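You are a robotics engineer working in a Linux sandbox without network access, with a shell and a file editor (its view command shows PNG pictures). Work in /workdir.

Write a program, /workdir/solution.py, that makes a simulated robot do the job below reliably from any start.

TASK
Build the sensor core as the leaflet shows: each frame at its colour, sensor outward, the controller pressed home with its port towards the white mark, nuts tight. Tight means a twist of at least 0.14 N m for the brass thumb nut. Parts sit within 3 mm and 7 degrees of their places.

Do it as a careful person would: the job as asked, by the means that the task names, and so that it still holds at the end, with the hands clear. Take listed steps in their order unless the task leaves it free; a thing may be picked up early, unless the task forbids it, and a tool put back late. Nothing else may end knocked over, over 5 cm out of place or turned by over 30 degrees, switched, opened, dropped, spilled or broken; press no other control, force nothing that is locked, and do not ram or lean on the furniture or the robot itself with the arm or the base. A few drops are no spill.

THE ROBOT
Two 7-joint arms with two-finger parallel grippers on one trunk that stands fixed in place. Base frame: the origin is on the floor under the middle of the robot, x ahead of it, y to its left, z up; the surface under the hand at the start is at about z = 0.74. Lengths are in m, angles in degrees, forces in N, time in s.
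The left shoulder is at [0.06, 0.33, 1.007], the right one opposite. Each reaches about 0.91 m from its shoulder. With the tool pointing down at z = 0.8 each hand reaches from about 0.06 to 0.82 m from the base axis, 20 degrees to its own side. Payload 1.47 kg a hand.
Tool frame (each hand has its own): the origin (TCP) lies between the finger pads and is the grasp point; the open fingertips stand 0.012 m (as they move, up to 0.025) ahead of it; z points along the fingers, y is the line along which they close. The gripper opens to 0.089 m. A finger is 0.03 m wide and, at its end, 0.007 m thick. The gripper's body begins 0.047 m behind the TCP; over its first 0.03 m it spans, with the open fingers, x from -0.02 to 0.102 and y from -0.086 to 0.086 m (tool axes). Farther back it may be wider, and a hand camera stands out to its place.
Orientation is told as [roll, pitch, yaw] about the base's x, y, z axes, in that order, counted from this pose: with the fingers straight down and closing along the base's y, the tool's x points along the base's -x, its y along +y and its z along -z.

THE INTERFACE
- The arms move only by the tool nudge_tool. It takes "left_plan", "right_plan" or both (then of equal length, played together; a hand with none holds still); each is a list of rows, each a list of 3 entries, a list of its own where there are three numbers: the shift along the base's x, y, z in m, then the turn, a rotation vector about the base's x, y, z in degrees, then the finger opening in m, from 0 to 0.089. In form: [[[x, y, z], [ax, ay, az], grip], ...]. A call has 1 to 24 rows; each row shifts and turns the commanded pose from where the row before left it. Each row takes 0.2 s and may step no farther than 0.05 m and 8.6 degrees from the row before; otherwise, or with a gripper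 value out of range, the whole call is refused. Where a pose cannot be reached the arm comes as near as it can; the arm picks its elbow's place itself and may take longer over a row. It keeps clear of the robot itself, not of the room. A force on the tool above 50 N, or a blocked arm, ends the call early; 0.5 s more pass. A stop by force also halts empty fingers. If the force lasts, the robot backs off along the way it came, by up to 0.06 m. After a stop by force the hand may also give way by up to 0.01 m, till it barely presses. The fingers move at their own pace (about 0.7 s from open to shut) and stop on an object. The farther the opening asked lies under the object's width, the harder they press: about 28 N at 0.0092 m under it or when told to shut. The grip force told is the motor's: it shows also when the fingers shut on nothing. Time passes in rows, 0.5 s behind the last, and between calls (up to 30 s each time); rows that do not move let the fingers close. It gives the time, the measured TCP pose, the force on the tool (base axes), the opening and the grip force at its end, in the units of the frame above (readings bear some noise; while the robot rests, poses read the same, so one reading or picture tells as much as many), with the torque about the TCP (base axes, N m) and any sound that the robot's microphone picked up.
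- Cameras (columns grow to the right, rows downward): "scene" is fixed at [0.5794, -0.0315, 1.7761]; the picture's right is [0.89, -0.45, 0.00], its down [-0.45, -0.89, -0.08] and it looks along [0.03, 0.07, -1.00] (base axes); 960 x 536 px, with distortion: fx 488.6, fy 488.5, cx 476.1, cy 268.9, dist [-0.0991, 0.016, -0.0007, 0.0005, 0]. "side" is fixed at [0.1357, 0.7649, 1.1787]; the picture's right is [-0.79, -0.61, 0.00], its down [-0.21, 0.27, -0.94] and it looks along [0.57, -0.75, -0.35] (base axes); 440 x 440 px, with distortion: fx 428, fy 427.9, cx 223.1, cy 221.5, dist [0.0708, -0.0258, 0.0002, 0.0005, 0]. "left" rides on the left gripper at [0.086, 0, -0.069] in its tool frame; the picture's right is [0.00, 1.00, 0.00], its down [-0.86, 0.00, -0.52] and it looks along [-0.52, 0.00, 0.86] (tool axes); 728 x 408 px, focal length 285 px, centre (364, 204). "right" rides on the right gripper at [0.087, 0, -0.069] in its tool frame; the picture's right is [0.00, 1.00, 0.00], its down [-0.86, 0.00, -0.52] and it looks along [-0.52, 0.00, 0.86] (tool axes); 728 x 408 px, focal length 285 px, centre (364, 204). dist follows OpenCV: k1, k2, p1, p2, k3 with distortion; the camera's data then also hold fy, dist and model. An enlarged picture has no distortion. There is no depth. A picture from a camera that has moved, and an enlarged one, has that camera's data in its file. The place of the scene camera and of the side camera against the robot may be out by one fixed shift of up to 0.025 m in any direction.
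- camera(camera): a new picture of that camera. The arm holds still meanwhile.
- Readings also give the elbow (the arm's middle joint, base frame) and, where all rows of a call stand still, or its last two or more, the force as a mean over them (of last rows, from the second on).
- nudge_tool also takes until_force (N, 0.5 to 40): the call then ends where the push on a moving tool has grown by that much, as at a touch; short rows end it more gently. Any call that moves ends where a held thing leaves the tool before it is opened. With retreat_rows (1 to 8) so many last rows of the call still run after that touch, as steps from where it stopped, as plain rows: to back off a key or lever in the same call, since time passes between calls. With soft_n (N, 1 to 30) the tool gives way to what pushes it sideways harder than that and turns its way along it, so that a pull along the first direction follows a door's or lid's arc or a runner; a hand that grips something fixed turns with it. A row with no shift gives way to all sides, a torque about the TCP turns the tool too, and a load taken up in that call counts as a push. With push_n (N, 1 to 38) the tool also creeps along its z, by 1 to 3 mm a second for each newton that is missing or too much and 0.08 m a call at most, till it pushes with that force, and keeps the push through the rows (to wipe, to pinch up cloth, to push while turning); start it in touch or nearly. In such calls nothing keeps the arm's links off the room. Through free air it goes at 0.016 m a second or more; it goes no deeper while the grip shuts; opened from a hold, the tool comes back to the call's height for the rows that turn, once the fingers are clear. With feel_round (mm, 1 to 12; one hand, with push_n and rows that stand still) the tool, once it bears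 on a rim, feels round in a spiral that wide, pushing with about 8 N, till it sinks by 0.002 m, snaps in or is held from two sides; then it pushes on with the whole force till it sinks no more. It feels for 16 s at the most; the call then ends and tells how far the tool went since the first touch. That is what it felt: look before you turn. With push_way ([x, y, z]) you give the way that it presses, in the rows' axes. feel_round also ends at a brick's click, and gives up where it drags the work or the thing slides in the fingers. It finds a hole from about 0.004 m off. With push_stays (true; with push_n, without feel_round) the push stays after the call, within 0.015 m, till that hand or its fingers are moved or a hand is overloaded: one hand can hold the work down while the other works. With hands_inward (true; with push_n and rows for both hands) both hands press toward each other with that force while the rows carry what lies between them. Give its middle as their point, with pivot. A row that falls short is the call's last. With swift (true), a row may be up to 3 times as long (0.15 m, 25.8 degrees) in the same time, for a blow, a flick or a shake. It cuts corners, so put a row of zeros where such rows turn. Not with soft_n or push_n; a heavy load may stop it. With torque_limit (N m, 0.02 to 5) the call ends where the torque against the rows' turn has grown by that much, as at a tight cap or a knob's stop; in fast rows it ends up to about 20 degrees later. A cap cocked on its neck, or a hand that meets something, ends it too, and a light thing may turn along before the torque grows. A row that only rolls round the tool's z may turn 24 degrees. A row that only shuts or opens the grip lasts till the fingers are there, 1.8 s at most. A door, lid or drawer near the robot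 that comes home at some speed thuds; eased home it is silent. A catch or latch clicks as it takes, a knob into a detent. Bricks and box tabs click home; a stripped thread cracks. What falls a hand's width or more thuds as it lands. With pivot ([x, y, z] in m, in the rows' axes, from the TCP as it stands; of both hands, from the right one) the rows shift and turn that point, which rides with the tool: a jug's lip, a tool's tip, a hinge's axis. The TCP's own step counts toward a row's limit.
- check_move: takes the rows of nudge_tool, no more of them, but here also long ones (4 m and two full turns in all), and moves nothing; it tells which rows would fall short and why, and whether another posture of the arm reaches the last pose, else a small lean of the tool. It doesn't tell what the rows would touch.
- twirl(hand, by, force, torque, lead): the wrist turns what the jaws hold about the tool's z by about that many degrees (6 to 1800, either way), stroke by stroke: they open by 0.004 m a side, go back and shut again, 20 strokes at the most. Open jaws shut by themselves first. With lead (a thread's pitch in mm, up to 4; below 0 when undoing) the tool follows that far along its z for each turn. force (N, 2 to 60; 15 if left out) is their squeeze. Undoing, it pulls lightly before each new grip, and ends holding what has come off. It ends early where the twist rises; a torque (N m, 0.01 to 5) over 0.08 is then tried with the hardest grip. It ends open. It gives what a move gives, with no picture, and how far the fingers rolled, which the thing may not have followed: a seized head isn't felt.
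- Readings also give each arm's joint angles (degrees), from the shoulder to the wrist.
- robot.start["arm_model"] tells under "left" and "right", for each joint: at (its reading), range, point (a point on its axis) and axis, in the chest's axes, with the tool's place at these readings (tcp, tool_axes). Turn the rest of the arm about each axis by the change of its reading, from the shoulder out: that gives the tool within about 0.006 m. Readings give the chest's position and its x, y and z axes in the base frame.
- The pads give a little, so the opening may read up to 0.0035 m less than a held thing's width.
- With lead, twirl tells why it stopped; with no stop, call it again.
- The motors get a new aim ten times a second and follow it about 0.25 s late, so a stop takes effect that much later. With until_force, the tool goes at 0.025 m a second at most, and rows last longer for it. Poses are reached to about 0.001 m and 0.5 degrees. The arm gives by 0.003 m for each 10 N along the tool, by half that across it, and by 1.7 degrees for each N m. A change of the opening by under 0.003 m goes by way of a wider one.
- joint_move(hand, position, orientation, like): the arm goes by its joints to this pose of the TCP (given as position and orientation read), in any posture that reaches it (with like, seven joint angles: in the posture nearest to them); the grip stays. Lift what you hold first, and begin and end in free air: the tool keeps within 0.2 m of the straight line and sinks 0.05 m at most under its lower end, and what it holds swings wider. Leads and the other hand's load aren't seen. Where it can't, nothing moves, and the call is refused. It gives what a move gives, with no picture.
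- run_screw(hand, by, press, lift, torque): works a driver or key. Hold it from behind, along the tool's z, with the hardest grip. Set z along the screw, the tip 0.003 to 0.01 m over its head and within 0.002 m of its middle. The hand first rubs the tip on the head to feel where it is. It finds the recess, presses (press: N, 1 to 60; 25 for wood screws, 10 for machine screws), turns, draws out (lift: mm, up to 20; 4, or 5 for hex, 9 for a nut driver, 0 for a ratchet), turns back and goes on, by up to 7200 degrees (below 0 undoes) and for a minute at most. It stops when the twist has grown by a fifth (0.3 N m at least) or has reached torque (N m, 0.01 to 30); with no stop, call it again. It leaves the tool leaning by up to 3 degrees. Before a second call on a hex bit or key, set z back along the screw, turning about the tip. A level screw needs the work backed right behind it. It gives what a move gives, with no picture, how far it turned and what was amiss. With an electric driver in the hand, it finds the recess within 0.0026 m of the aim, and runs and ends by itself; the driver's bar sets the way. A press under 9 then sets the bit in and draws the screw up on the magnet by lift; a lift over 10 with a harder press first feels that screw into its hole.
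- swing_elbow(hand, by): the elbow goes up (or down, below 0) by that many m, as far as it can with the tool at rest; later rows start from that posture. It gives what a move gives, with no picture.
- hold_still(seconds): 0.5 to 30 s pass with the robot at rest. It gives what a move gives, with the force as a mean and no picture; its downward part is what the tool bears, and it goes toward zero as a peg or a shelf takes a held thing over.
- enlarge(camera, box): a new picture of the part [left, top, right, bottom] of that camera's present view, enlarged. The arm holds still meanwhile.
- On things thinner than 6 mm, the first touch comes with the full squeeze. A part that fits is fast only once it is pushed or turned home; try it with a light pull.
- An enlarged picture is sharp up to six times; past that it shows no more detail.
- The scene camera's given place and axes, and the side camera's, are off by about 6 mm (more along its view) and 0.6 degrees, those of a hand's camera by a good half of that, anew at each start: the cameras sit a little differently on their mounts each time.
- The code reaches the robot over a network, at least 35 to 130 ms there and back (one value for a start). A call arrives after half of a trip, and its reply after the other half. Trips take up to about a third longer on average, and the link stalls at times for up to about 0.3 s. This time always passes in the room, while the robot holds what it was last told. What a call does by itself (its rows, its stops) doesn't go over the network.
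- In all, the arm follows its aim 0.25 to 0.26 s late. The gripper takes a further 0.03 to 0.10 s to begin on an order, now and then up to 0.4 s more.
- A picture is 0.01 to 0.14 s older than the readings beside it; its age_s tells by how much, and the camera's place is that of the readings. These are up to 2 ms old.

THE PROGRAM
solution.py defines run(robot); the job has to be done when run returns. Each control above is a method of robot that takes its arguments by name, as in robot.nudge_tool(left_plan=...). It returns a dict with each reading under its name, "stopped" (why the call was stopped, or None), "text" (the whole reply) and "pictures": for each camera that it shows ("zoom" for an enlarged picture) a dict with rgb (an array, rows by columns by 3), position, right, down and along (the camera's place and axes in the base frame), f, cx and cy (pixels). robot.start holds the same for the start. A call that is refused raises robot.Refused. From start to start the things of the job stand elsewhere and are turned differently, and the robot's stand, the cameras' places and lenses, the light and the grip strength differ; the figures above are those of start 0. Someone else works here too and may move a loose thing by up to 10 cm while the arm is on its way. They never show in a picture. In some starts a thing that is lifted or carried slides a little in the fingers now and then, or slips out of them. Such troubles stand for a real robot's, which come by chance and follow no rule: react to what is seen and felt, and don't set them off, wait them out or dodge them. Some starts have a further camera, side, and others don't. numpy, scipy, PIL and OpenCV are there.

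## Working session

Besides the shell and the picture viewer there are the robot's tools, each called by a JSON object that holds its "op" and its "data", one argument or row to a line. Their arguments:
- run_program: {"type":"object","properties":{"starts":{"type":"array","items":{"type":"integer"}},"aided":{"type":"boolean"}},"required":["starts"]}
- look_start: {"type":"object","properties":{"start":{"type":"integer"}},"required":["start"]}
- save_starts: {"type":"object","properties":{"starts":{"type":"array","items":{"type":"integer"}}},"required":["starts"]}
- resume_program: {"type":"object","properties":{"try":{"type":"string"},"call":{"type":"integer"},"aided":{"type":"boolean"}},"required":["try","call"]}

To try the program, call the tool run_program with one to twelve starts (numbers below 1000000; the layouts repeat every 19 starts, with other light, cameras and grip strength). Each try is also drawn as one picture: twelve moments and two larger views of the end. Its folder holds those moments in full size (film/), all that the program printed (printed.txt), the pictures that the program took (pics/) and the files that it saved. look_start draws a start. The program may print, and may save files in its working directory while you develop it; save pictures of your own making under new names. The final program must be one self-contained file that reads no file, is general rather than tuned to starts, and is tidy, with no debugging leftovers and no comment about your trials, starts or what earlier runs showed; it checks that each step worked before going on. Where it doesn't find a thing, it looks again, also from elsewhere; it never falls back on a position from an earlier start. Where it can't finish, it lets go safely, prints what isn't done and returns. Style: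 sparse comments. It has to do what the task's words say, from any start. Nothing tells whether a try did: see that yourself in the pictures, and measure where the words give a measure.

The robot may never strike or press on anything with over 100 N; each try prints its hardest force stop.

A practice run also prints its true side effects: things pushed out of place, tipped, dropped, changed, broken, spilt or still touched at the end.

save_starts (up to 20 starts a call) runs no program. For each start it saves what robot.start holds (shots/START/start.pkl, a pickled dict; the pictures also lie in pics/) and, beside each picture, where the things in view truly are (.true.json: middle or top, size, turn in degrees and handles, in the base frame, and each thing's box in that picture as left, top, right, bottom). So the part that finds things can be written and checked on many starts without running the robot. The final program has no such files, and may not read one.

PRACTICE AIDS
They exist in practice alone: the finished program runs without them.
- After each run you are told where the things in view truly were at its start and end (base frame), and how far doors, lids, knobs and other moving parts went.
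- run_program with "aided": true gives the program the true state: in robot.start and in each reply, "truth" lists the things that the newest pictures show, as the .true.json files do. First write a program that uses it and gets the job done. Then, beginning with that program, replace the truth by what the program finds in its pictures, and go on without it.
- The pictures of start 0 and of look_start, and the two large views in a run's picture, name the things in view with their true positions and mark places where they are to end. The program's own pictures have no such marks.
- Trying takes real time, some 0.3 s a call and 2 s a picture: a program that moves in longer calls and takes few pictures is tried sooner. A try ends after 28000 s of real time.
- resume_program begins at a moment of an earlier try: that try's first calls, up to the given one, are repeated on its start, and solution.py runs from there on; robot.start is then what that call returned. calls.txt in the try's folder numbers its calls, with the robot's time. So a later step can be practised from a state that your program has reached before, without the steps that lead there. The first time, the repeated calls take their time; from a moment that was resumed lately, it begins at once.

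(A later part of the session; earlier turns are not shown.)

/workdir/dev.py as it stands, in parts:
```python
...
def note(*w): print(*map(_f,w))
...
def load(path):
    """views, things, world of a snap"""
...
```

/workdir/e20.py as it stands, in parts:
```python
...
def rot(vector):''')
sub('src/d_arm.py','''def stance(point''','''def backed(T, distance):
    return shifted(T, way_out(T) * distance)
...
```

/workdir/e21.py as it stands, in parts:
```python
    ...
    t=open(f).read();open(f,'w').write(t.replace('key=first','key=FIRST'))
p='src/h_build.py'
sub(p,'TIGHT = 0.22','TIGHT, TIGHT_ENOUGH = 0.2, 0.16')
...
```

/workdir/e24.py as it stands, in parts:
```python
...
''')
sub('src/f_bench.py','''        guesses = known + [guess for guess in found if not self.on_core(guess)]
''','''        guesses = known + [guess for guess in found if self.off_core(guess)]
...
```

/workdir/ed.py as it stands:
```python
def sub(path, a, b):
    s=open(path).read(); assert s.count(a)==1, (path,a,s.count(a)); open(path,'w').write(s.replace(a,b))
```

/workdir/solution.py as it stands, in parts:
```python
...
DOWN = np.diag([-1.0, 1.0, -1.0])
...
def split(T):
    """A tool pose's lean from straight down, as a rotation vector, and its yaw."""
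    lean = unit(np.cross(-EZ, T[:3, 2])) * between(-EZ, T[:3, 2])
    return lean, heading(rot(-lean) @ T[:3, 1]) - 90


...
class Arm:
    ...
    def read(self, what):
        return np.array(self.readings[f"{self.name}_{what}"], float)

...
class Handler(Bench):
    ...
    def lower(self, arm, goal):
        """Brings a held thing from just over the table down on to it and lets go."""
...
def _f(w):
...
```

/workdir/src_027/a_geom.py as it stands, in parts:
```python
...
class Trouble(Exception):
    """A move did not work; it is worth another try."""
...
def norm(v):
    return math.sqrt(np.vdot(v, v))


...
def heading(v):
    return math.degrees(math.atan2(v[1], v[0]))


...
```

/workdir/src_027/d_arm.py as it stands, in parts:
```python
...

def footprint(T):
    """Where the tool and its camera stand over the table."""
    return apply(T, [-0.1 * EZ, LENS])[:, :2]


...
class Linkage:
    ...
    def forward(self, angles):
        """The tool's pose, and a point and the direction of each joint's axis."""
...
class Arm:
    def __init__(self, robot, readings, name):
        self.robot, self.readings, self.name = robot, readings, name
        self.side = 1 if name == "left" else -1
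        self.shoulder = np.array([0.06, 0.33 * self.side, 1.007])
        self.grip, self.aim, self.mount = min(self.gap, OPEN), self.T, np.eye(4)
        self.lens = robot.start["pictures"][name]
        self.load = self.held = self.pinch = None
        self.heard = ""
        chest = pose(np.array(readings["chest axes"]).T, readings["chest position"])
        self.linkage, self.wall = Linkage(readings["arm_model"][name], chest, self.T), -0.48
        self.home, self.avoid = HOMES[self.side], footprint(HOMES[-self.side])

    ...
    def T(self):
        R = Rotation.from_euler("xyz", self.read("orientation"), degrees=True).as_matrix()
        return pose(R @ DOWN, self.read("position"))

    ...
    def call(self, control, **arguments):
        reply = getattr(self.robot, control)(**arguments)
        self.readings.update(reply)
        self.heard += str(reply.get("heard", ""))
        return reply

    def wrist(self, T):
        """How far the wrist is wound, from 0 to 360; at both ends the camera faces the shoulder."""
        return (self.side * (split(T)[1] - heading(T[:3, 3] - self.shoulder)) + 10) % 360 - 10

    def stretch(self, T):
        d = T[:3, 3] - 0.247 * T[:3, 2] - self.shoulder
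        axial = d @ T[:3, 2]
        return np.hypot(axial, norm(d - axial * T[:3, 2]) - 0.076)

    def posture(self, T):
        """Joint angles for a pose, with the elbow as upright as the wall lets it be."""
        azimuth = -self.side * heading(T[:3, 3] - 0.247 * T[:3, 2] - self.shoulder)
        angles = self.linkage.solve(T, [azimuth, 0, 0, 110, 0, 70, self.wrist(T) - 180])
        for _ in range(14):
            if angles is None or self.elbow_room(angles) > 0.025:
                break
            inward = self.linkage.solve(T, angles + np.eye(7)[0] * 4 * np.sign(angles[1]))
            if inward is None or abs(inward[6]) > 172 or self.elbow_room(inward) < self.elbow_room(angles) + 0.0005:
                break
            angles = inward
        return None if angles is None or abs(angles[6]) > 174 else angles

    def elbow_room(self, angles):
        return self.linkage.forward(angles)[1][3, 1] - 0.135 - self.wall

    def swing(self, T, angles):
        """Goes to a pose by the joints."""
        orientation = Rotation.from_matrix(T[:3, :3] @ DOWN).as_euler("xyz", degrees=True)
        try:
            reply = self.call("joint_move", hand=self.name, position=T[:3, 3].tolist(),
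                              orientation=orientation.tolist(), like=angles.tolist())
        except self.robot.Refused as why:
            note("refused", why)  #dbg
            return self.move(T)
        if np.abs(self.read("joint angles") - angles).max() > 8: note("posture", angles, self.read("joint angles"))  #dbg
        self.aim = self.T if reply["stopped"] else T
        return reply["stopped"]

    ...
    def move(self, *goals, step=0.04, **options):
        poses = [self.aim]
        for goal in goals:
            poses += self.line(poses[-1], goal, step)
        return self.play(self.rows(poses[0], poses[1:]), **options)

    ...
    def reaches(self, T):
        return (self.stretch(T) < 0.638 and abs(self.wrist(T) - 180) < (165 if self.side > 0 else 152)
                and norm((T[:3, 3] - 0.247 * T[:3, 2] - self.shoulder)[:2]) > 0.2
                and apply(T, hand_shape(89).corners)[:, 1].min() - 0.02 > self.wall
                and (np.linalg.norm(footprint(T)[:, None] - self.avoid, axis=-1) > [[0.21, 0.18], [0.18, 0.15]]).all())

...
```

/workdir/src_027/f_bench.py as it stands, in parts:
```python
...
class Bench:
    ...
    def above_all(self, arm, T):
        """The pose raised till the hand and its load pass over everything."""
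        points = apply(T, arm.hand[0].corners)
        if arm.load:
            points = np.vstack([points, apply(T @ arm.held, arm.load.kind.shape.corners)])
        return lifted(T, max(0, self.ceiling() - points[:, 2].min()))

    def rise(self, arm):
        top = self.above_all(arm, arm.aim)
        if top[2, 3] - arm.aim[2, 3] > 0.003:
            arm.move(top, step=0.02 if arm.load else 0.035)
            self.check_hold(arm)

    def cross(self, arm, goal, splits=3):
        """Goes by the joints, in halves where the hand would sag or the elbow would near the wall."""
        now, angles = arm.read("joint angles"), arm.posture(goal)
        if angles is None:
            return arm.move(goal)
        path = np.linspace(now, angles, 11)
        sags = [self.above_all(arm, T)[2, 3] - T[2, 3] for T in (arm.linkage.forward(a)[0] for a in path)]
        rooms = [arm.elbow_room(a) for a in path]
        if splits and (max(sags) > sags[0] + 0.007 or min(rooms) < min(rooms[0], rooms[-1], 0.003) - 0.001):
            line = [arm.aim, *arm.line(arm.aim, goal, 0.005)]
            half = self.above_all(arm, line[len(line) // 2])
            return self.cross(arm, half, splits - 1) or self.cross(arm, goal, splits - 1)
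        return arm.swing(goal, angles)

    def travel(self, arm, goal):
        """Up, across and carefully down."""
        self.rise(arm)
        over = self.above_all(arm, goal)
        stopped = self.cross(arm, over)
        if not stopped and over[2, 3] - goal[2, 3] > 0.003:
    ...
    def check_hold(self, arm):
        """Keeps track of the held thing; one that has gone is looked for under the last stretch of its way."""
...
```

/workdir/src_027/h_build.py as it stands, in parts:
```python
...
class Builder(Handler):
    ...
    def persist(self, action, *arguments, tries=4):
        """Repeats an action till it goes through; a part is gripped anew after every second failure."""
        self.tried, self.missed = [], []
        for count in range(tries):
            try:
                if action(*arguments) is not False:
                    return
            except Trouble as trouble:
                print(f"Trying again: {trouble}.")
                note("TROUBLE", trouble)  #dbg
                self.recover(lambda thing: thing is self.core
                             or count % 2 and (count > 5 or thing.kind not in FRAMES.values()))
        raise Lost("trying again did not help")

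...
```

```bash
cd /workdir && ./mk && cat > t54.py <<'E'
import pickle, sys, collections, re
from solution import *
from solution import _f
for r in sys.argv[1:]:
    out = pickle.load(open(f"runs/{r}/reach.pkl", "rb"))
    c = collections.Counter(re.sub(r"[-\d.]+", "#", o["chk"])[:160] for o in out)
    for k, v in c.most_common(): print(v, repr(k))
    for o in out:
        w = o["over"][:3, 3] - 0.247 * o["over"][:3, 2]
        if o["log"] or "short" in o["chk"] and "no row" not in o["chk"].lower():
            print(o["arm"], _f(o["over"]), "wrist", _f(w), _f(o["a0"]), _f(o["want"]), _f(o["a1"]), o["log"][:300].replace("\n", " | "), o["chk"][:200].replace("\n", " | "))
E
python3 t54.py 032_start23 032_start4 | cut -c1-620 | head -60
```

```text
unused ['os']
270 'every row is in reach'
1 "left hand would fall short: row #, # (row #: the arm would meet the robot's body; short by # m and # degrees; no clear posture reaches the last pose from here; "
left (499.7,319.1,885.9|98.0 t150.0) wrist [0.48 0.44 1.1] [11.8 -6.7 9.2 141.0 37.2 57.5 56.4] [-14.8 2.6 3.6 131.0 37.5 54.7 62.4] [-4.4 2.7 -6.6 130.9 37.8 54.9 62.3] 13 #5 posture [-14.8 2.6 3.6 131.0 37.5 54.7 62.4] [-4.4 2.7 -6.6 130.9 37.8 54.9 62.3] |  every row is in reach
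left (588.5,124.0,906.8|-112.6 t130.0) wrist [0.52 -0.05 1.1] [-38.1 19.0 4.8 127.0 89.9 64.1 -143.2] [39.9 31.9 -1.3 92.3 -47.9 79.0 -54.2] [39.2 31.7 -0.60 92.6 -48.0 78.9 -54.1] 44 #18 posture [-5.4 1.9 11.8 136.4 80.9 5.5 -141.3] [-14.1 2.0 20.3 136.5 80.9 5.6 -141.6] | 46 #19 posture [7.5 1.7 -6.3 141.0 -33.4 2.1 -43.3] [-2.9 1.7 3.8 140.7 -36.7 2.3 -40.2] |  every row is in reach
left (477.9,106.5,887.1|-8.0 t135.0) wrist [0.30 0.13 1.1] [-1.9 50.5 1.8 57.6 -16.7 119.6 -18.7] [39.1 -3.6 -12.8 143.9 -106.5 14.0 119.6] [29.9 -3.7 -3.6 144.0 -107.4 13.7 120.8] 73 #29 posture [39.1 -3.6 -12.8 143.9 -106.5 14.0 119.6] [29.9 -3.7 -3.6 144.0 -107.4 13.7 120.8] |  every row is in reach
left (283.4,202.3,906.8|-63.6 t130.0) wrist [0.37 0.03 1.1] [-30.2 -47.2 -1.00 146.3 -0.80 80.8 -140.7] [44.0 3.8 0.28 128.7 -14.8 95.7 -14.2] [35.6 3.9 8.9 128.7 -15.2 95.7 -13.5] 339 #137 posture [44.0 3.8 0.28 128.7 -14.8 95.7 -14.2] [35.6 3.9 8.9 128.7 -15.2 95.7 -13.5] |  every row is in reach
left (523.8,388.0,886.8|137.3 t140.0) wrist [0.41 0.50 1.1] [19.4 29.3 0.40 87.2 1.5 98.5 -87.4] [-25.5 -1.2 8.1 139.9 64.8 38.2 67.9] [-15.8 -1.1 -1.6 140.0 65.0 38.0 67.8] 433 #169 posture [-25.5 -1.2 8.1 139.9 64.8 38.2 67.9] [-15.8 -1.1 -1.6 140.0 65.0 38.0 67.8] |  every row is in reach
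left (295.9,238.7,887.0|-132.6 t120.0) wrist [0.44 0.40 1.0] [-27.6 3.2 7.2 142.0 83.9 56.2 -139.0] [-9.9 3.7 -0.09 138.8 31.8 91.3 -158.2] [-21.5 3.7 11.5 139.0 31.6 90.8 -157.6] 446 #175 posture [-9.9 3.7 -0.09 138.8 31.8 91.3 -158.2] [-21.5 3.7 11.5 139.0 31.6 90.8 -157.6] |  every row is in reach
left (341.2,154.6,885.9|112.0 t150.0) wrist [0.39 0.04 1.1] [-29.9 -47.6 -1.5 146.7 -1.00 80.7 -140.7] [41.5 1.4 -0.49 129.1 -13.4 77.1 159.3] [31.8 1.7 9.2 128.9 -13.6 77.2 159.4] 522 #211 posture [41.5 1.4 -0.49 129.1 -13.4 77.1 159.3] [31.8 1.7 9.2 128.9 -13.6 77.2 159.4] |  every row is in reach
left (276.8,98.7,926.8|-157.6 t120.0) wrist [0.08 0.02 1.1] [24.7 22.1 -0.70 105.9 27.6 106.4 24.7] [86.5 -15.8 -2.4 153.8 -58.5 78.5 -40.6] [83.3 -15.6 0.70 153.8 -58.0 77.9 -40.9]  left hand would fall short: row 7, 8 (row 7: the arm would meet the robot's body; short by 0.006 m and 0.0 degrees; no clear posture reaches the last pose from here; it does with the tool turned by [-
left (465.5,171.2,885.9|54.0 t150.0) wrist [0.54 0.27 1.1] [63.9 24.1 -1.8 118.3 -70.6 78.4 142.0] [7.0 9.4 1.8 120.8 28.5 67.3 47.5] [8.0 9.4 0.90 120.8 28.4 67.3 47.5] 746 #311 posture [21.2 -0.40 1.4 132.3 11.0 45.0 64.7] [37.1 -0.40 -14.5 132.5 11.1 44.8 64.7] |  every row is in reach
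right (288.2,-79.8,887.0|-33.4 t120.0) wrist [0.11 0.04 1.0] [3.3 -25.6 20.1 163.5 85.0 40.2 -117.2] [82.3 1.1 -1.9 143.4 -54.0 78.3 147.0] [73.6 1.00 6.8 143.3 -54.0 78.3 147.2] 827 #346 posture [82.3 1.1 -1.9 143.4 -54.0 78.3 147.0] [73.6 1.00 6.8 143.3 -54.0 78.3 147.2] |  every row is in reach
right (481.0,-192.3,885.9|132.1 t150.0) wrist [0.40 -0.10 1.1] [28.4 8.4 11.8 131.9 34.7 13.9 -51.9] [34.1 -1.4 -5.0 136.8 -42.8 45.9 -72.1] [26.0 -1.4 3.0 136.8 -42.4 45.9 -72.7] 909 #381 posture [34.1 -1.4 -5.0 136.8 -42.8 45.9 -72.1] [26.0 -1.4 3.0 136.8 -42.4 45.9 -72.7] |  every row is in reach
right (481.6,108.0,907.1|49.0 t145.0) wrist [0.37 0.20 1.1] [-15.9 1.5 5.1 137.3 62.0 51.3 -124.0] [59.3 33.6 -1.8 84.8 -35.7 71.5 23.5] [58.6 33.6 -0.80 84.8 -36.1 71.6 23.8] 963 #406 posture [31.0 -0.85 -1.7 139.6 -9.2 18.0 -20.8] [7.3 -0.80 22.1 139.5 -8.4 18.1 -21.2] |  every row is in reach
right (482.4,-272.9,886.8|154.2 t140.0) wrist [0.34 -0.20 1.1] [9.7 10.6 -1.2 122.4 30.9 100.3 -64.6] [-3.7 -12.7 14.7 153.0 -73.9 20.6 -75.7] [-6.4 -13.0 17.4 153.1 -73.0 20.2 -76.1] 1056 #444 posture [-1.4 -2.0 12.4 128.7 20.5 81.1 -84.9] [10.8 -2.1 0.30 128.9 20.2 80.8 -84.8] |  every row is in reach
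right (387.2,-73.9,907.1|-68.1 t145.0) wrist [0.52 -0.02 1.1] [24.0 -10.4 13.6 149.5 -73.3 60.3 -47.5] [34.0 21.4 -0.05 99.3 6.9 93.7 100.3] [31.5 21.4 2.8 99.4 6.1 93.4 101.0] 1078 #455 posture [39.7 -0.28 -1.5 126.7 -25.4 69.5 19.2] [23.6 -0.20 14.9 126.7 -25.6 69.4 19.3] |  every row is in reach
right (413.8,-161.5,887.1|123.7 t135.0) wrist [0.51 -0.31 1.1] [60.9 38.5 2.2 79.6 -26.4 116.6 64.4] [10.9 7.8 -6.7 127.2 40.4 75.7 -140.9] [15.4 8.1 -11.3 127.0 41.0 76.1 -141.4] 1088 #460 posture [9.6 3.0 1.8 128.5 32.7 70.3 -116.6] [20.5 2.9 -9.1 128.6 33.3 70.2 -117.2] |  every row is in reach
right (541.6,10.4,887.0|-48.1 t120.0) wrist [0.40 0.17 1.0] [15.4 8.1 -11.3 127.0 41.0 76.1 -141.4] [55.9 38.6 -1.3 89.8 -58.1 80.5 129.0] [56.4 38.8 -2.1 89.4 -57.6 80.4 128.7] 1090 #462 posture [10.4 2.8 2.3 128.5 33.4 64.3 -108.0] [21.1 3.0 -8.6 128.3 34.0 64.8 -108.3] |  every row is in reach
right (491.4,-344.3,886.2|-114.3 t110.0) wrist [0.59 -0.13 0.97] [37.5 -12.6 32.2 147.1 -32.4 65.6 -46.5] [20.5 36.7 1.7 96.7 -42.9 105.4 149.1] [22.1 36.9 -0.30 96.5 -42.3 105.0 148.7] 1109 #472 posture [41.4 2.0 -0.51 129.3 -33.0 84.5 45.1] [28.7 2.2 12.2 129.1 -33.3 84.8 45.4] |  every row is in reach
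right (413.7,-271.9,885.9|-51.3 t150.0) wrist [0.49 -0.37 1.1] [54.5 28.4 -5.4 103.4 -55.6 24.4 -96.7] [-5.1 0.55 1.3 130.9 22.9 71.3 35.7] [-20.1 0.30 16.2 131.2 23.0 71.1 35.6] 1139 #490 posture [-5.1 0.55 1.3 130.9 22.9 71.3 35.7] [-20.1 0.30 16.2 131.2 23.0 71.1 35.6] |  every row is in reach
right (517.3,203.5,886.2|89.3 t110.0) wrist [0.51 -0.03 0.97] [-20.1 0.30 16.2 131.2 23.0 71.1 35.6] [33.5 36.9 6.5 98.7 102.2 45.9 -134.6] [32.1 37.2 8.2 98.6 101.5 45.3 -134.6] 1141 #491 posture [4.8 1.3 2.7 129.9 40.5 65.7 0.83] [-14.0 1.6 21.5 129.8 40.0 65.6 1.2] |  every row is in reach
right (387.3,-3.1,887.0|101.2 t120.0) wrist [0.43 -0.21 1.0] [14.6 -10.9 19.8 157.0 92.6 56.1 -140.6] [17.6 5.4 5.8 139.2 80.3 58.7 -138.6] [9.1 5.5 14.6 139.2 79.8 57.9 -138.4] 1228 #529 posture [17.6 5.4 5.8 139.2 80.3 58.7 -138.6] [9.1 5.5 14.6 139.2 79.8 57.9 -138.4] |  every row is in reach
right (499.1,-362.7,907.1|-56.0 t145.0) wrist [0.62 -0.28 1.1] [34.0 4.0 2.2 139.1 17.9 1.9 -108.9] [4.8 22.2 0.02 98.7 -16.3 90.5 65.2] [5.4 22.1 -0.60 98.9 -16.1 90.2 65.0] 1426 #619 posture [16.4 3.1 0.09 123.5 1.2 53.6 -19.9] [29.2 3.1 -12.7 123.7 1.9 53.5 -20.3] |  every row is in reach
right (379.6,-232.2,887.1|119.4 t135.0) wrist [0.47 -0.38 1.1] [7.4 52.2 -0.60 51.8 2.7 105.9 4.1] [-7.6 0.47 1.4 135.8 36.2 76.9 -144.8] [1.2 0.40 -7.4 135.7 36.0 77.0 -144.6] 1448 #626 posture [-7.6 0.47 1.4 135.8 36.2 76.9 -144.8] [1.2 0.40 -7.4 135.7 36.0 77.0 -144.6] |  every row is in reach
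right (375.2,-62.1,906.8|144.3 t130.0) wrist [0.22 0.05 1.1] [1.2 0.40 -7.4 135.7 36.0 77.0 -144.6] [66.9 0.96 -3.3 135.4 -54.7 67.6 -47.5] [56.7 1.00 6.9 135.3 -54.8 68.0 -47.3] 1453 #630 posture [66.9 0.96 -3.3 135.4 -54.7 67.6 -47.5] [56.7 1.00 6.9 135.3 -54.8 68.0 -47.3] |  every row is in reach
right (450.7,149.6,887.1|63.9 t135.0) wrist [0.37 -0.01 1.1] [56.7 1.00 6.9 135.3 -54.8 68.0 -47.3] [45.8 20.3 10.8 115.7 94.5 3.0 -102.8] [44.6 20.3 12.1 115.7 94.3 2.7 -102.9] 1455 #631 posture [62.2 -0.56 -5.5 134.4 -51.2 47.7 -30.4] [52.5 -0.50 4.1 134.3 -51.2 47.8 -30.6] | 1456 #632 posture [56.9 1.8 -6.6 133.6 -44.9 27.2 -16.4] [48.8 1.9 1.5 133.4 -45.2 27.5 -16.3] |  every row is in reach
251 'every row is in reach'
left (333.4,138.8,907.1|13.9 t145.0) wrist [0.37 0.00 1.1] [-10.2 -24.8 3.9 155.2 42.4 61.6 -30.8] [46.9 2.8 -0.30 124.8 -16.5 84.0 66.9] [38.6 3.0 8.2 124.6 -16.8 84.3 67.3] 17 #8 posture [46.9 2.8 -0.30 124.8 -16.5 84.0 66.9] [38.6 3.0 8.2 124.6 -16.8 84.3 67.3] |  every row is in reach
left (389.9,184.1,887.0|34.8 t120.0) wrist [0.21 0.06 1.0] [-50.2 -18.1 -2.5 154.8 34.3 77.3 -146.2] [60.1 -8.8 -5.7 155.1 -73.4 65.7 142.5] [59.6 -8.7 -5.3 155.1 -73.4 65.5 142.7] 70 #27 refused it found no way there; nothing moved | 73 #29 refused it found no way there; nothing moved |  every row is in reach
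left (508.2,105.3,887.1|-6.1 t135.0) wrist [0.33 0.12 1.1] [123.1 -26.2 -66.1 147.0 -168.4 14.4 52.6] [36.9 1.2 -12.1 138.7 -104.1 13.3 118.1] [46.5 1.2 -21.8 138.7 -104.0 13.0 118.1] 175 #60 posture [36.9 1.2 -12.1 138.7 -104.1 13.3 118.1] [46.5 1.2 -21.8 138.7 -104.0 13.0 118.1] |  every row is in reach
left (323.8,371.6,926.8|-58.5 t120.0) wrist [0.44 0.19 1.1] [2.9 -11.3 0.80 142.5 1.9 78.8 2.8] [20.6 1.0 0.70 134.3 -31.9 97.4 -25.4] [11.3 1.2 9.8 134.0 -31.8 97.4 -25.5] 295 #107 posture [20.6 1.0 0.70 134.3 -31.9 97.4 -25.4] [11.3 1.2 9.8 134.0 -31.8 97.4 -25.5] |  every row is in reach
left (361.3,-17.2,887.0|74.9 t120.0) wrist [0.31 -0.22 1.0] [40.9 52.8 2.8 58.8 39.3 74.3 75.0] [66.1 40.2 1.5 84.3 -34.3 106.6 148.7] [66.8 40.1 0.40 84.5 -33.9 106.1 148.5] 302 #112 refused it found no way there; nothing moved | 303 #114 refused it found no way there; nothing moved |  every row is in reach
left (445.9,418.6,906.8|110.0 t130.0) wrist [0.38 0.60 1.1] [13.9 16.4 1.2 141.4 -4.7 -37.8 91.3] [-39.7 1.7 2.5 134.1 50.1 72.4 44.4] [-29.1 1.7 -8.2 134.1 50.4 72.6 44.0] 343 #133 posture [8.6 5.3 7.0 127.9 145.3 11.4 -51.0] [17.3 5.3 -1.6 128.1 144.5 11.8 -49.7] | 345 #134 posture [0.97 0.09 10.8 135.7 119.1 16.2 -20.3] [13.2 0.10 -1.4 135.7 118.9 16.1 -20.1] | 348 #136 posture [-39.7 1.7 2.5 134.1 50.1 72.4 44.4] [-29.1 1.7 -8.2 134.1 50.4 72.6 44.0] |  every row is in reach
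left (296.8,29.4,927.1|-107.2 t120.0) wrist [0.09 0.09 1.1] [-24.5 -20.7 0.60 150.4 32.5 71.6 -45.2] [82.2 -28.0 -12.5 164.8 -96.5 48.8 38.2] [82.5 -27.8 -12.4 164.8 -96.6 49.1 38.5] 418 #168 refused it found no way there; nothing moved |  every row is in reach
left (260.1,118.8,885.9|-145.3 t150.0) wrist [0.16 0.05 1.1] [-68.3 -47.8 4.2 174.3 47.0 68.4 58.5] [70.7 -25.2 -4.3 157.5 -36.6 60.1 -56.1] [69.1 -25.2 -2.6 157.6 -36.0 59.6 -56.7] 454 #180 posture [-43.6 -108.5 4.2 189.6 33.9 83.6 27.7] [36.4 -70.0 -32.1 168.7 141.5 -47.0 -74.5] | 454 #181 refused it found no way there; nothing moved |  every row is in reach
left (311.7,252.4,887.1|105.2 t135.0) wrist [0.36 0.08 1.1] [-31.1 26.0 -1.7 107.3 32.1 99.9 -154.3] [39.6 -3.6 -0.53 139.5 -24.6 83.8 155.9] [30.5 -3.5 8.4 139.3 -24.2 83.7 155.6] 509 #200 posture [39.6 -3.6 -0.53 139.5 -24.6 83.8 155.9] [30.5 -3.5 8.4 139.3 -24.2 83.7 155.6] |  every row is in reach
left (565.1,195.8,886.2|-87.4 t110.0) wrist [0.55 0.43 0.97] [30.5 -3.5 8.4 139.3 -24.2 83.7 155.6] [-11.2 26.8 1.9 114.5 71.5 78.1 -140.5] [-10.9 26.8 1.5 114.3 71.4 78.1 -140.3] 517 #204 posture [-5.6 4.3 3.6 128.1 48.8 61.2 -71.1] [4.3 4.3 -6.4 128.0 49.4 61.3 -71.3] |  every row is in reach
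left (507.3,98.6,907.1|131.6 t145.0) wrist [0.61 0.19 1.1] [44.5 -11.2 -8.7 152.4 -51.0 15.9 68.3] [13.9 24.2 0.70 97.3 28.6 80.9 135.9] [14.0 24.5 0.60 96.8 28.5 81.3 136.2] 621 #247 posture [24.9 -0.33 2.6 132.4 19.6 41.1 72.4] [34.9 -0.40 -7.3 132.6 19.5 40.8 72.4] |  every row is in reach
left (408.8,63.3,906.8|-95.3 t130.0) wrist [0.39 -0.13 1.1] [17.8 -6.0 8.3 146.9 50.0 17.3 109.3] [53.9 26.7 0.49 97.8 -30.5 96.5 -32.7] [51.4 26.9 3.5 97.6 -31.3 97.1 -32.1] 785 #317 posture [41.1 0.59 -2.4 129.8 -22.7 51.0 69.8] [22.1 0.50 16.5 130.0 -22.9 50.8 69.7] |  every row is in reach
left (538.9,195.6,885.9|-133.5 t150.0) wrist [0.45 0.11 1.1] [12.5 0.70 -1.7 139.5 -78.4 34.1 117.6] [29.6 6.8 -4.9 127.6 -42.3 43.7 -77.8] [27.0 6.9 -2.2 127.5 -42.5 43.9 -77.7] 822 #334 posture [23.4 -1.3 -7.8 137.0 -63.8 38.0 59.4] [14.8 -1.4 0.80 137.2 -64.1 37.7 60.0] | 823 #335 posture [25.6 0.08 -6.7 134.3 -55.6 40.5 14.6] [16.4 0.00 2.5 134.4 -55.7 40.3 14.7] |  every row is in reach
left (347.6,-68.2,887.0|-87.7 t120.0) wrist [0.34 0.15 1.0] [-18.5 -21.7 9.7 161.2 52.5 19.5 -71.5] [33.5 1.2 9.4 143.9 109.7 40.2 -141.7] [23.0 1.2 19.9 144.1 109.9 40.0 -142.1] 844 #344 posture [33.5 1.2 9.4 143.9 109.7 40.2 -141.7] [23.0 1.2 19.9 144.1 109.9 40.0 -142.1] |  every row is in reach
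right (351.1,-15.2,886.8|160.6 t140.0) wrist [0.20 0.04 1.1] [41.1 32.3 -2.5 92.6 -35.6 44.4 -97.5] [69.0 -1.9 -5.6 139.4 -54.5 51.9 -58.6] [59.3 -1.8 4.0 139.3 -54.3 51.6 -58.8] 1002 #417 posture [69.0 -1.9 -5.6 139.4 -54.5 51.9 -58.6] [59.3 -1.8 4.0 139.3 -54.3 51.6 -58.8] |  every row is in reach
right (377.7,-104.1,886.8|60.6 t140.0) wrist [0.46 0.03 1.1] [8.2 4.6 4.8 146.3 77.3 73.3 -149.3] [42.6 21.2 0.07 104.6 -11.5 92.7 -14.4] [40.4 21.3 2.6 104.4 -12.1 92.9 -13.6] 1071 #449 posture [26.0 -2.8 2.1 132.5 26.5 62.9 -69.9] [14.1 -2.9 13.9 132.5 26.9 63.0 -70.1] |  every row is in reach
right (458.7,-117.0,906.8|-90.9 t130.0) wrist [0.46 -0.31 1.1] [56.7 32.7 -2.9 93.8 -50.5 62.7 115.1] [3.4 -0.32 5.7 137.8 66.0 55.7 53.6] [16.1 -0.20 -7.0 137.8 66.0 55.7 53.6] 1090 #458 posture [3.4 -0.32 5.7 137.8 66.0 55.7 53.6] [16.1 -0.20 -7.0 137.8 66.0 55.7 53.6] |  every row is in reach
right (269.9,-151.3,926.8|102.7 t120.0) wrist [0.22 0.06 1.1] [29.2 17.4 1.2 113.3 36.5 98.6 31.6] [67.2 4.4 0.80 130.1 -30.0 99.1 -24.3] [63.6 4.5 4.4 130.0 -30.1 99.2 -24.0] 1168 #495 posture [48.2 1.3 -0.00 121.9 0.02 89.0 1.2] [38.2 1.5 9.9 121.8 -0.10 89.0 1.5] |  every row is in reach
right (536.4,-173.7,887.1|24.0 t135.0) wrist [0.38 -0.24 1.1] [48.2 31.4 1.1 90.1 4.6 118.1 5.2] [15.1 4.7 -5.7 152.2 -27.6 -23.4 15.5] [4.7 4.5 5.5 152.8 -24.2 -23.4 12.3] 1198 #508 posture [15.1 4.7 -5.7 152.2 -27.6 -23.4 15.5] [4.7 4.5 5.5 152.8 -24.2 -23.4 12.3] |  every row is in reach
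right (326.3,-109.6,926.8|95.9 t120.0) wrist [0.30 0.10 1.1] [14.0 13.3 13.1 124.8 68.0 19.6 84.7] [60.6 17.5 1.1 112.6 -30.3 103.2 -26.1] [57.7 17.5 4.1 112.5 -30.7 103.4 -25.7] 1232 #523 posture [42.3 0.88 -2.4 127.9 -23.2 51.5 66.5] [30.7 0.90 9.1 128.0 -23.5 51.5 66.5] |  every row is in reach
right (499.9,104.7,887.0|26.6 t120.0) wrist [0.31 0.01 1.0] [7.3 16.6 0.50 112.1 -22.7 85.6 -27.5] [53.7 19.2 -7.5 118.5 -132.8 22.0 147.5] [50.1 19.0 -3.7 118.9 -132.5 22.9 146.3] 1291 #554 posture [28.8 -2.1 -1.6 136.6 -10.8 35.1 0.02] [16.2 -2.0 11.1 136.3 -10.3 35.5 -0.10] |  every row is in reach
right (448.2,283.0,887.0|119.7 t120.0) wrist [0.55 0.10 1.0] [3.1 -26.0 20.2 162.8 -78.9 45.8 -51.3] [40.8 50.0 4.6 72.7 66.5 61.7 -113.2] [41.1 50.0 4.1 72.5 66.8 62.0 -113.1] 1323 #568 posture [39.0 2.2 0.06 127.3 0.45 41.9 -89.1] [30.2 2.3 8.9 127.1 0.10 42.1 -88.8] |  every row is in reach
right (341.9,14.3,885.9|174.1 t150.0) wrist [0.22 0.03 1.1] [32.7 23.8 7.0 119.3 103.7 51.6 -142.4] [66.0 -3.6 -6.1 140.2 -46.1 39.8 -79.0] [57.2 -3.9 2.4 140.7 -45.7 39.0 -79.4] 1391 #600 posture [66.0 -3.6 -6.1 140.2 -46.1 39.8 -79.0] [57.2 -3.9 2.4 140.7 -45.7 39.0 -79.4] |  every row is in reach
right (540.0,60.8,886.2|-4.6 t110.0) wrist [0.31 0.08 0.97] [-4.2 -46.7 2.9 146.0 2.2 80.7 -144.7] [58.7 25.9 -5.8 116.1 -101.5 52.9 140.7] [56.1 26.0 -2.6 116.0 -102.0 54.3 140.4] 1466 #633 posture [53.9 1.3 -9.1 136.0 -87.5 37.2 86.5] [45.1 1.3 -0.30 136.0 -87.3 37.2 86.3] |  every row is in reach
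```

```bash
cd /workdir && cat slips.py; python3 slips.py 021 022 023 024 025 026 2>&1 | cut -c1-200 | tail -50
```

```text
import glob,re,sys
for d in sorted(sum((glob.glob(f'runs/{r}_start*') for r in sys.argv[1:]),[])):
    try: L=open(d+'/log.txt').read().split('\n')
    except: continue
    out=[]
    for i,l in enumerate(L):
        m=re.search(r'TROUBLE the (.*) slipped',l)
        if m and 'DROPPED' not in L[i-1]:
            j=i
            while j>0 and ' gripped ' not in L[j]: j-=1
            loc=[x for x in L[i+1:i+40] if ' located ' in x and m[1] in x][:3]
            best=''
            for x in loc:
                mm=re.search(r'located <[a-z ]*\((\S+),(\S+),(\S+)\|\S+?( t\S+)?\) s(\S+)>',x)
                if mm and float(mm[5])>.55: best=f'z{float(mm[3]):.0f}{mm[4] or ""}'; break
            out.append(f"{m[1]}@{int(l.split()[0])-int(L[j].split()[0])}s {best or '??'}")
    n=sum(' lifted ' in l for l in L)
    print(d[5:],n,'|','; '.join(out))
022_start16 0 | 
022_start21 1 | 
022_start29 1 | 
022_start3 0 | 
022_start30 0 | 
022_start31 1 | 
022_start35 0 | 
022_start4 0 | 
022_start5 1 | 
022_start7 1 | 
023_start0 8 | blue frame@2s z786 t92.0; blue frame@3s z786 t91.9
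023_start13 9 | 
023_start16 7 | 
023_start21 7 | 
023_start29 9 | 
023_start3 14 | controller@12s z753 t173.0
023_start30 0 | 
023_start31 7 | post@6s z740 t0.3
023_start35 0 | 
023_start4 8 | 
023_start5 2 | 
023_start7 10 | 
024_start12 11 | 
024_start16 9 | 
024_start21 17 | nut@7s z752 t91.8; nut@4s z754 t176.6
024_start35 9 | 
025_start0 13 | post@6s z748
025_start11 19 | 
025_start16 14 | 
025_start3 24 | deck@5s z739 t0.6; controller@5s z751 t179.1; post@6s z740 t0.1
025_start40 21 | 
025_start42 18 | 
025_start44 25 | red frame@4s z795 t55.8; top frame@2s z741 t0.5; nut@6s z749 t0.7
025_start46 21 | motor@6s z742 t7.7; post@7s z741 t0.2; post@7s z750 t85.2; blue frame@7s z742 t0.3
025_start47 19 | 
025_start5 3 | 
025_start53 19 | 
025_start7 4 | base@4s ??; post@6s ??
026_start0 20 | post@5s z748 t0.1; red frame@5s z745 t5.4
026_start11 16 | 
026_start38 24 | nut@6s z754 t178.2
026_start39 18 | 
026_start43 18 | 
026_start45 20 | nut@2s z748 t1.3
026_start49 23 | red frame@2s z786 t91.8; nut@6s z740 t2.9; nut@4s z748 t1.1; nut@2s z748 t2.0; nut@2s z748 t0.9
026_start5 25 | battery@7s z756 t177.1; battery@16s z739 t2.7; motor@4s z744 t83.2; controller@9s z753 t173.6
026_start50 20 | 
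026_start52 19 | 
026_start54 17 | 
026_start7 21 | nut@5s z753 t179.4
```

```bash
cd /workdir && cat > t55.py <<'E'
import glob, sys
from solution import *
from solution import _f
rows = []
for d in sorted(glob.glob("runs/02[3-6]_start*")):
    try: L = open(d + "/poses.txt").read().split("\n")
    except: continue
    for l in L:
        if "'joint_move'" not in l: continue
        n, k, r, kw = eval(l)
        h = kw["hand"]
        R = Rotation.from_euler("xyz", r[h + "_orientation"], degrees=True).as_matrix() @ DOWN
        w = np.array(r[h + "_position"]) - 0.247 * R[:, 2]
        rows.append((w[0], w[1] * (1 if h == "left" else -1), h, d[5:], n, r[h + "_joint angles"]))
print(len(rows))
A = np.array([r[:2] for r in rows])
for lim in (0.12, 0.14, 0.16, 0.18, 0.2, 0.22, 0.25):
    print(lim, ((A[:, 0] < lim) & (A[:, 1] < 0.33)).sum(), ((A[:, 0] < lim) & (A[:, 1] < 0.1)).sum(), ((A[:, 0] < lim) & (A[:, 1] < 0)).sum())
for r in sorted(r for r in rows if r[1] < 0.33)[:8]: print(_f(list(r)))
E
python3 t55.py; grep -n "454 #\|70 #27\|302 #\|418 #" runs/032_start4/log.txt; python3 - <<'E'
import cv2, glob, numpy as np
fs = sorted(glob.glob("/workdir/runs/032_start4/film/*")); print([f.split("/")[-1] for f in fs])
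E
```

```text
7122
0.12 2 2 2
0.14 3 3 3
0.16 9 8 8
0.18 14 11 11
0.2 28 25 22
0.22 45 38 32
0.25 68 56 45
[0.118 -0.08 left 026_start5 198 [79.4 13.5 -0.7 134 -80.5 72 145]]
[0.12 -0.0768 left 026_start5 138 [78 12.5 0.3 134 -81 71.7 145]]
[0.136 -0.0859 left 026_start5 462 [75.3 14.5 1.2 132 -81.1 72.2 144]]
[0.144 -0.00997 left 026_start7 1504 [74.3 -23.6 1.4 138 -1.9 68.2 -36.7]]
[0.144 -0.089 left 026_start5 1111 [76.7 3.7 -3.1 131 -63.8 57.5 -55.7]]
[0.146 -0.0664 left 026_start5 137 [75.1 7.4 -2.2 135 -79.3 63.3 152]]
[0.147 -0.0236 left 026_start7 1510 [73.9 -18 1.8 141 -2.4 60 -36.1]]
[0.156 0.155 right 026_start7 779 [37.7 -62.2 16.8 158 5.8 95.9 -34.7]]
2:70 #27 refused it found no way there; nothing moved
6:302 #112 refused it found no way there; nothing moved
11:418 #168 refused it found no way there; nothing moved
12:454 #180 posture [-43.6 -108.5 4.2 189.6 33.9 83.6 27.7] [36.4 -70.0 -32.1 168.7 141.5 -47.0 -74.5]
13:454 #181 refused it found no way there; nothing moved
['00_0s.png', '01_51s.png', '02_86s.png', '03_149s.png', '04_236s.png', '05_365s.png', '06_511s.png', '07_704s.png', '08_873s.png', '09_1077s.png', '10_1263s.png', '11_1476s.png']
```

```bash
cd /workdir && cat > e28.py <<'E'
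from ed import sub
p = "src/d_arm.py"
sub(p, '''def footprint(T):''', '''def wrist_point(T):
    return T[:3, 3] - 0.247 * T[:3, 2]


def footprint(T):''')
sub(p, "d = T[:3, 3] - 0.247 * T[:3, 2] - self.shoulder", "d = wrist_point(T) - self.shoulder")
sub(p, "heading(T[:3, 3] - 0.247 * T[:3, 2] - self.shoulder)", "heading(wrist_point(T) - self.shoulder)")
sub(p, '''        self.heard = ""
        chest''', '''        self.heard, self.balked = "", []
        chest''')
sub(p, '''        return (self.stretch(T) < 0.638 and abs(self.wrist(T) - 180) < (165 if self.side > 0 else 152)
                and norm((T[:3, 3] - 0.247 * T[:3, 2] - self.shoulder)[:2]) > 0.2
''', '''        """Whether the pose is in range, clear of the trunk, the wall and the other hand, and unlike any that failed."""
        x, y, _ = wrist_point(T)
        return (self.stretch(T) < 0.638 and abs(self.wrist(T) - 180) < (165 if self.side > 0 else 152)
                and norm((x, y) - self.shoulder[:2]) > 0.2 and (x > 0.18 or self.side * y > 0.14)
                and all(np.abs(footprint(T) - footprint(P)).max() > 0.05 for P in self.balked[-3:])
''')
sub(p, '''        """Goes to a pose by the joints."""
        orientation = Rotation.from_matrix(T[:3, :3] @ DOWN).as_euler("xyz", degrees=True)
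        try:
            reply = self.call("joint_move", hand=self.name, position=T[:3, 3].tolist(),
                              orientation=orientation.tolist(), like=angles.tolist())
        except self.robot.Refused as why:
            note("refused", why)  #dbg
            return self.move(T)
''', '''        """Goes to a pose by the joints."""
        orientation = Rotation.from_matrix(T[:3, :3] @ DOWN).as_euler("xyz", degrees=True)
        reply = self.call("joint_move", hand=self.name, position=T[:3, 3].tolist(),
                          orientation=orientation.tolist(), like=angles.tolist())
''')
p = "src/f_bench.py"
sub(p, '''        now, angles = arm.read("joint angles"), arm.posture(goal)
        if angles is None:
            return arm.move(goal)
        path = np.linspace(now, angles, 11)
        sags = [self.above_all(arm, T)[2, 3] - T[2, 3] for T in (arm.linkage.forward(a)[0] for a in path)]
        rooms = [arm.elbow_room(a) for a in path]
        if splits and (max(sags) > sags[0] + 0.007 or min(rooms) < min(rooms[0], rooms[-1], 0.003) - 0.001):
            line = [arm.aim, *arm.line(arm.aim, goal, 0.005)]
            half = self.above_all(arm, line[len(line) // 2])
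            return self.cross(arm, half, splits - 1) or self.cross(arm, goal, splits - 1)
        return arm.swing(goal, angles)
''', '''        now, angles = arm.read("joint angles"), arm.posture(goal)
        if angles is None:
            return self.glide(arm, goal)
        path = np.linspace(now, angles, 11)
        poses, rooms = [arm.linkage.forward(a)[0] for a in path], [arm.elbow_room(a) for a in path]
        sags = [self.above_all(arm, T)[2, 3] - T[2, 3] for T in poses]
        if splits and (max(sags) > sags[0] + 0.007 or min(rooms) < min(rooms[0], rooms[-1], 0.003) - 0.001):
            line = [arm.aim, *arm.line(arm.aim, goal, 0.005)]
            half = line[len(line) // 2]
            half = self.above_all(arm, half if norm((wrist_point(half) - arm.shoulder)[:2]) > 0.19 else poses[5])
            return self.cross(arm, half, splits - 1) or self.cross(arm, goal, splits - 1)
        try:
            return arm.swing(goal, angles)
        except self.robot.Refused:
            note("refused", arm.name, arm.T, goal)  #dbg
            return self.glide(arm, goal)
''')
sub(p, '''    def cross(self''', '''    def glide(self, arm, goal):
        """Goes along the straight line, over everything."""
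        return arm.move(*(self.above_all(arm, T) for T in arm.line(arm.aim, goal, 0.035)))

    def cross(self''')
sub(p, '''            self.check_hold(arm)
            raise Trouble(f"the {arm.name} hand did not get there")''', '''            self.check_hold(arm)
            arm.balked += [] if stopped else [goal]
            raise Trouble(f"the {arm.name} hand did not get there")''')
p = "src/h_build.py"
sub(p, '''        self.tried, self.missed = [], []
        for count''', '''        self.tried, self.missed = [], []
        for arm in self.arms:
            arm.balked = []
        for count''')
E
python3 e28.py && ./mk; grep -h "'stopped': '" runs/02[3-6]_start*/poses.txt | sed "s/.*'stopped': '\([^']*\)'.*/\1/" | sed 's/[0-9.]\+/#/g' | sort | uniq -c | sort -rn | cut -c1-220
```

```text
unused ['os']
    120 stopped in row # (right hand): the torque grew by the amount asked; the commanded pose is now the measured one
     71 the twist at the wrist rose to the torque asked for
     32 stopped in row # (left hand): the torque grew by the amount asked; the commanded pose is now the measured one
     23 stopped in row # (right hand): the held thing left the tool; the commanded pose is now the measured one
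     15 stopped in row # (left hand): the held thing left the tool; the commanded pose is now the measured one
     11 stopped (right hand): the held thing left the tool; the commanded pose is now the measured one
      3 stopped (left hand): the held thing left the tool; the commanded pose is now the measured one
      1 the grip shut on nothing
      1 stopped in row # (left hand): the arm was blocked (forearm on something outside); the commanded pose is now the measured one
      1 it turns too hard, or the strokes slip, at about # N m
```

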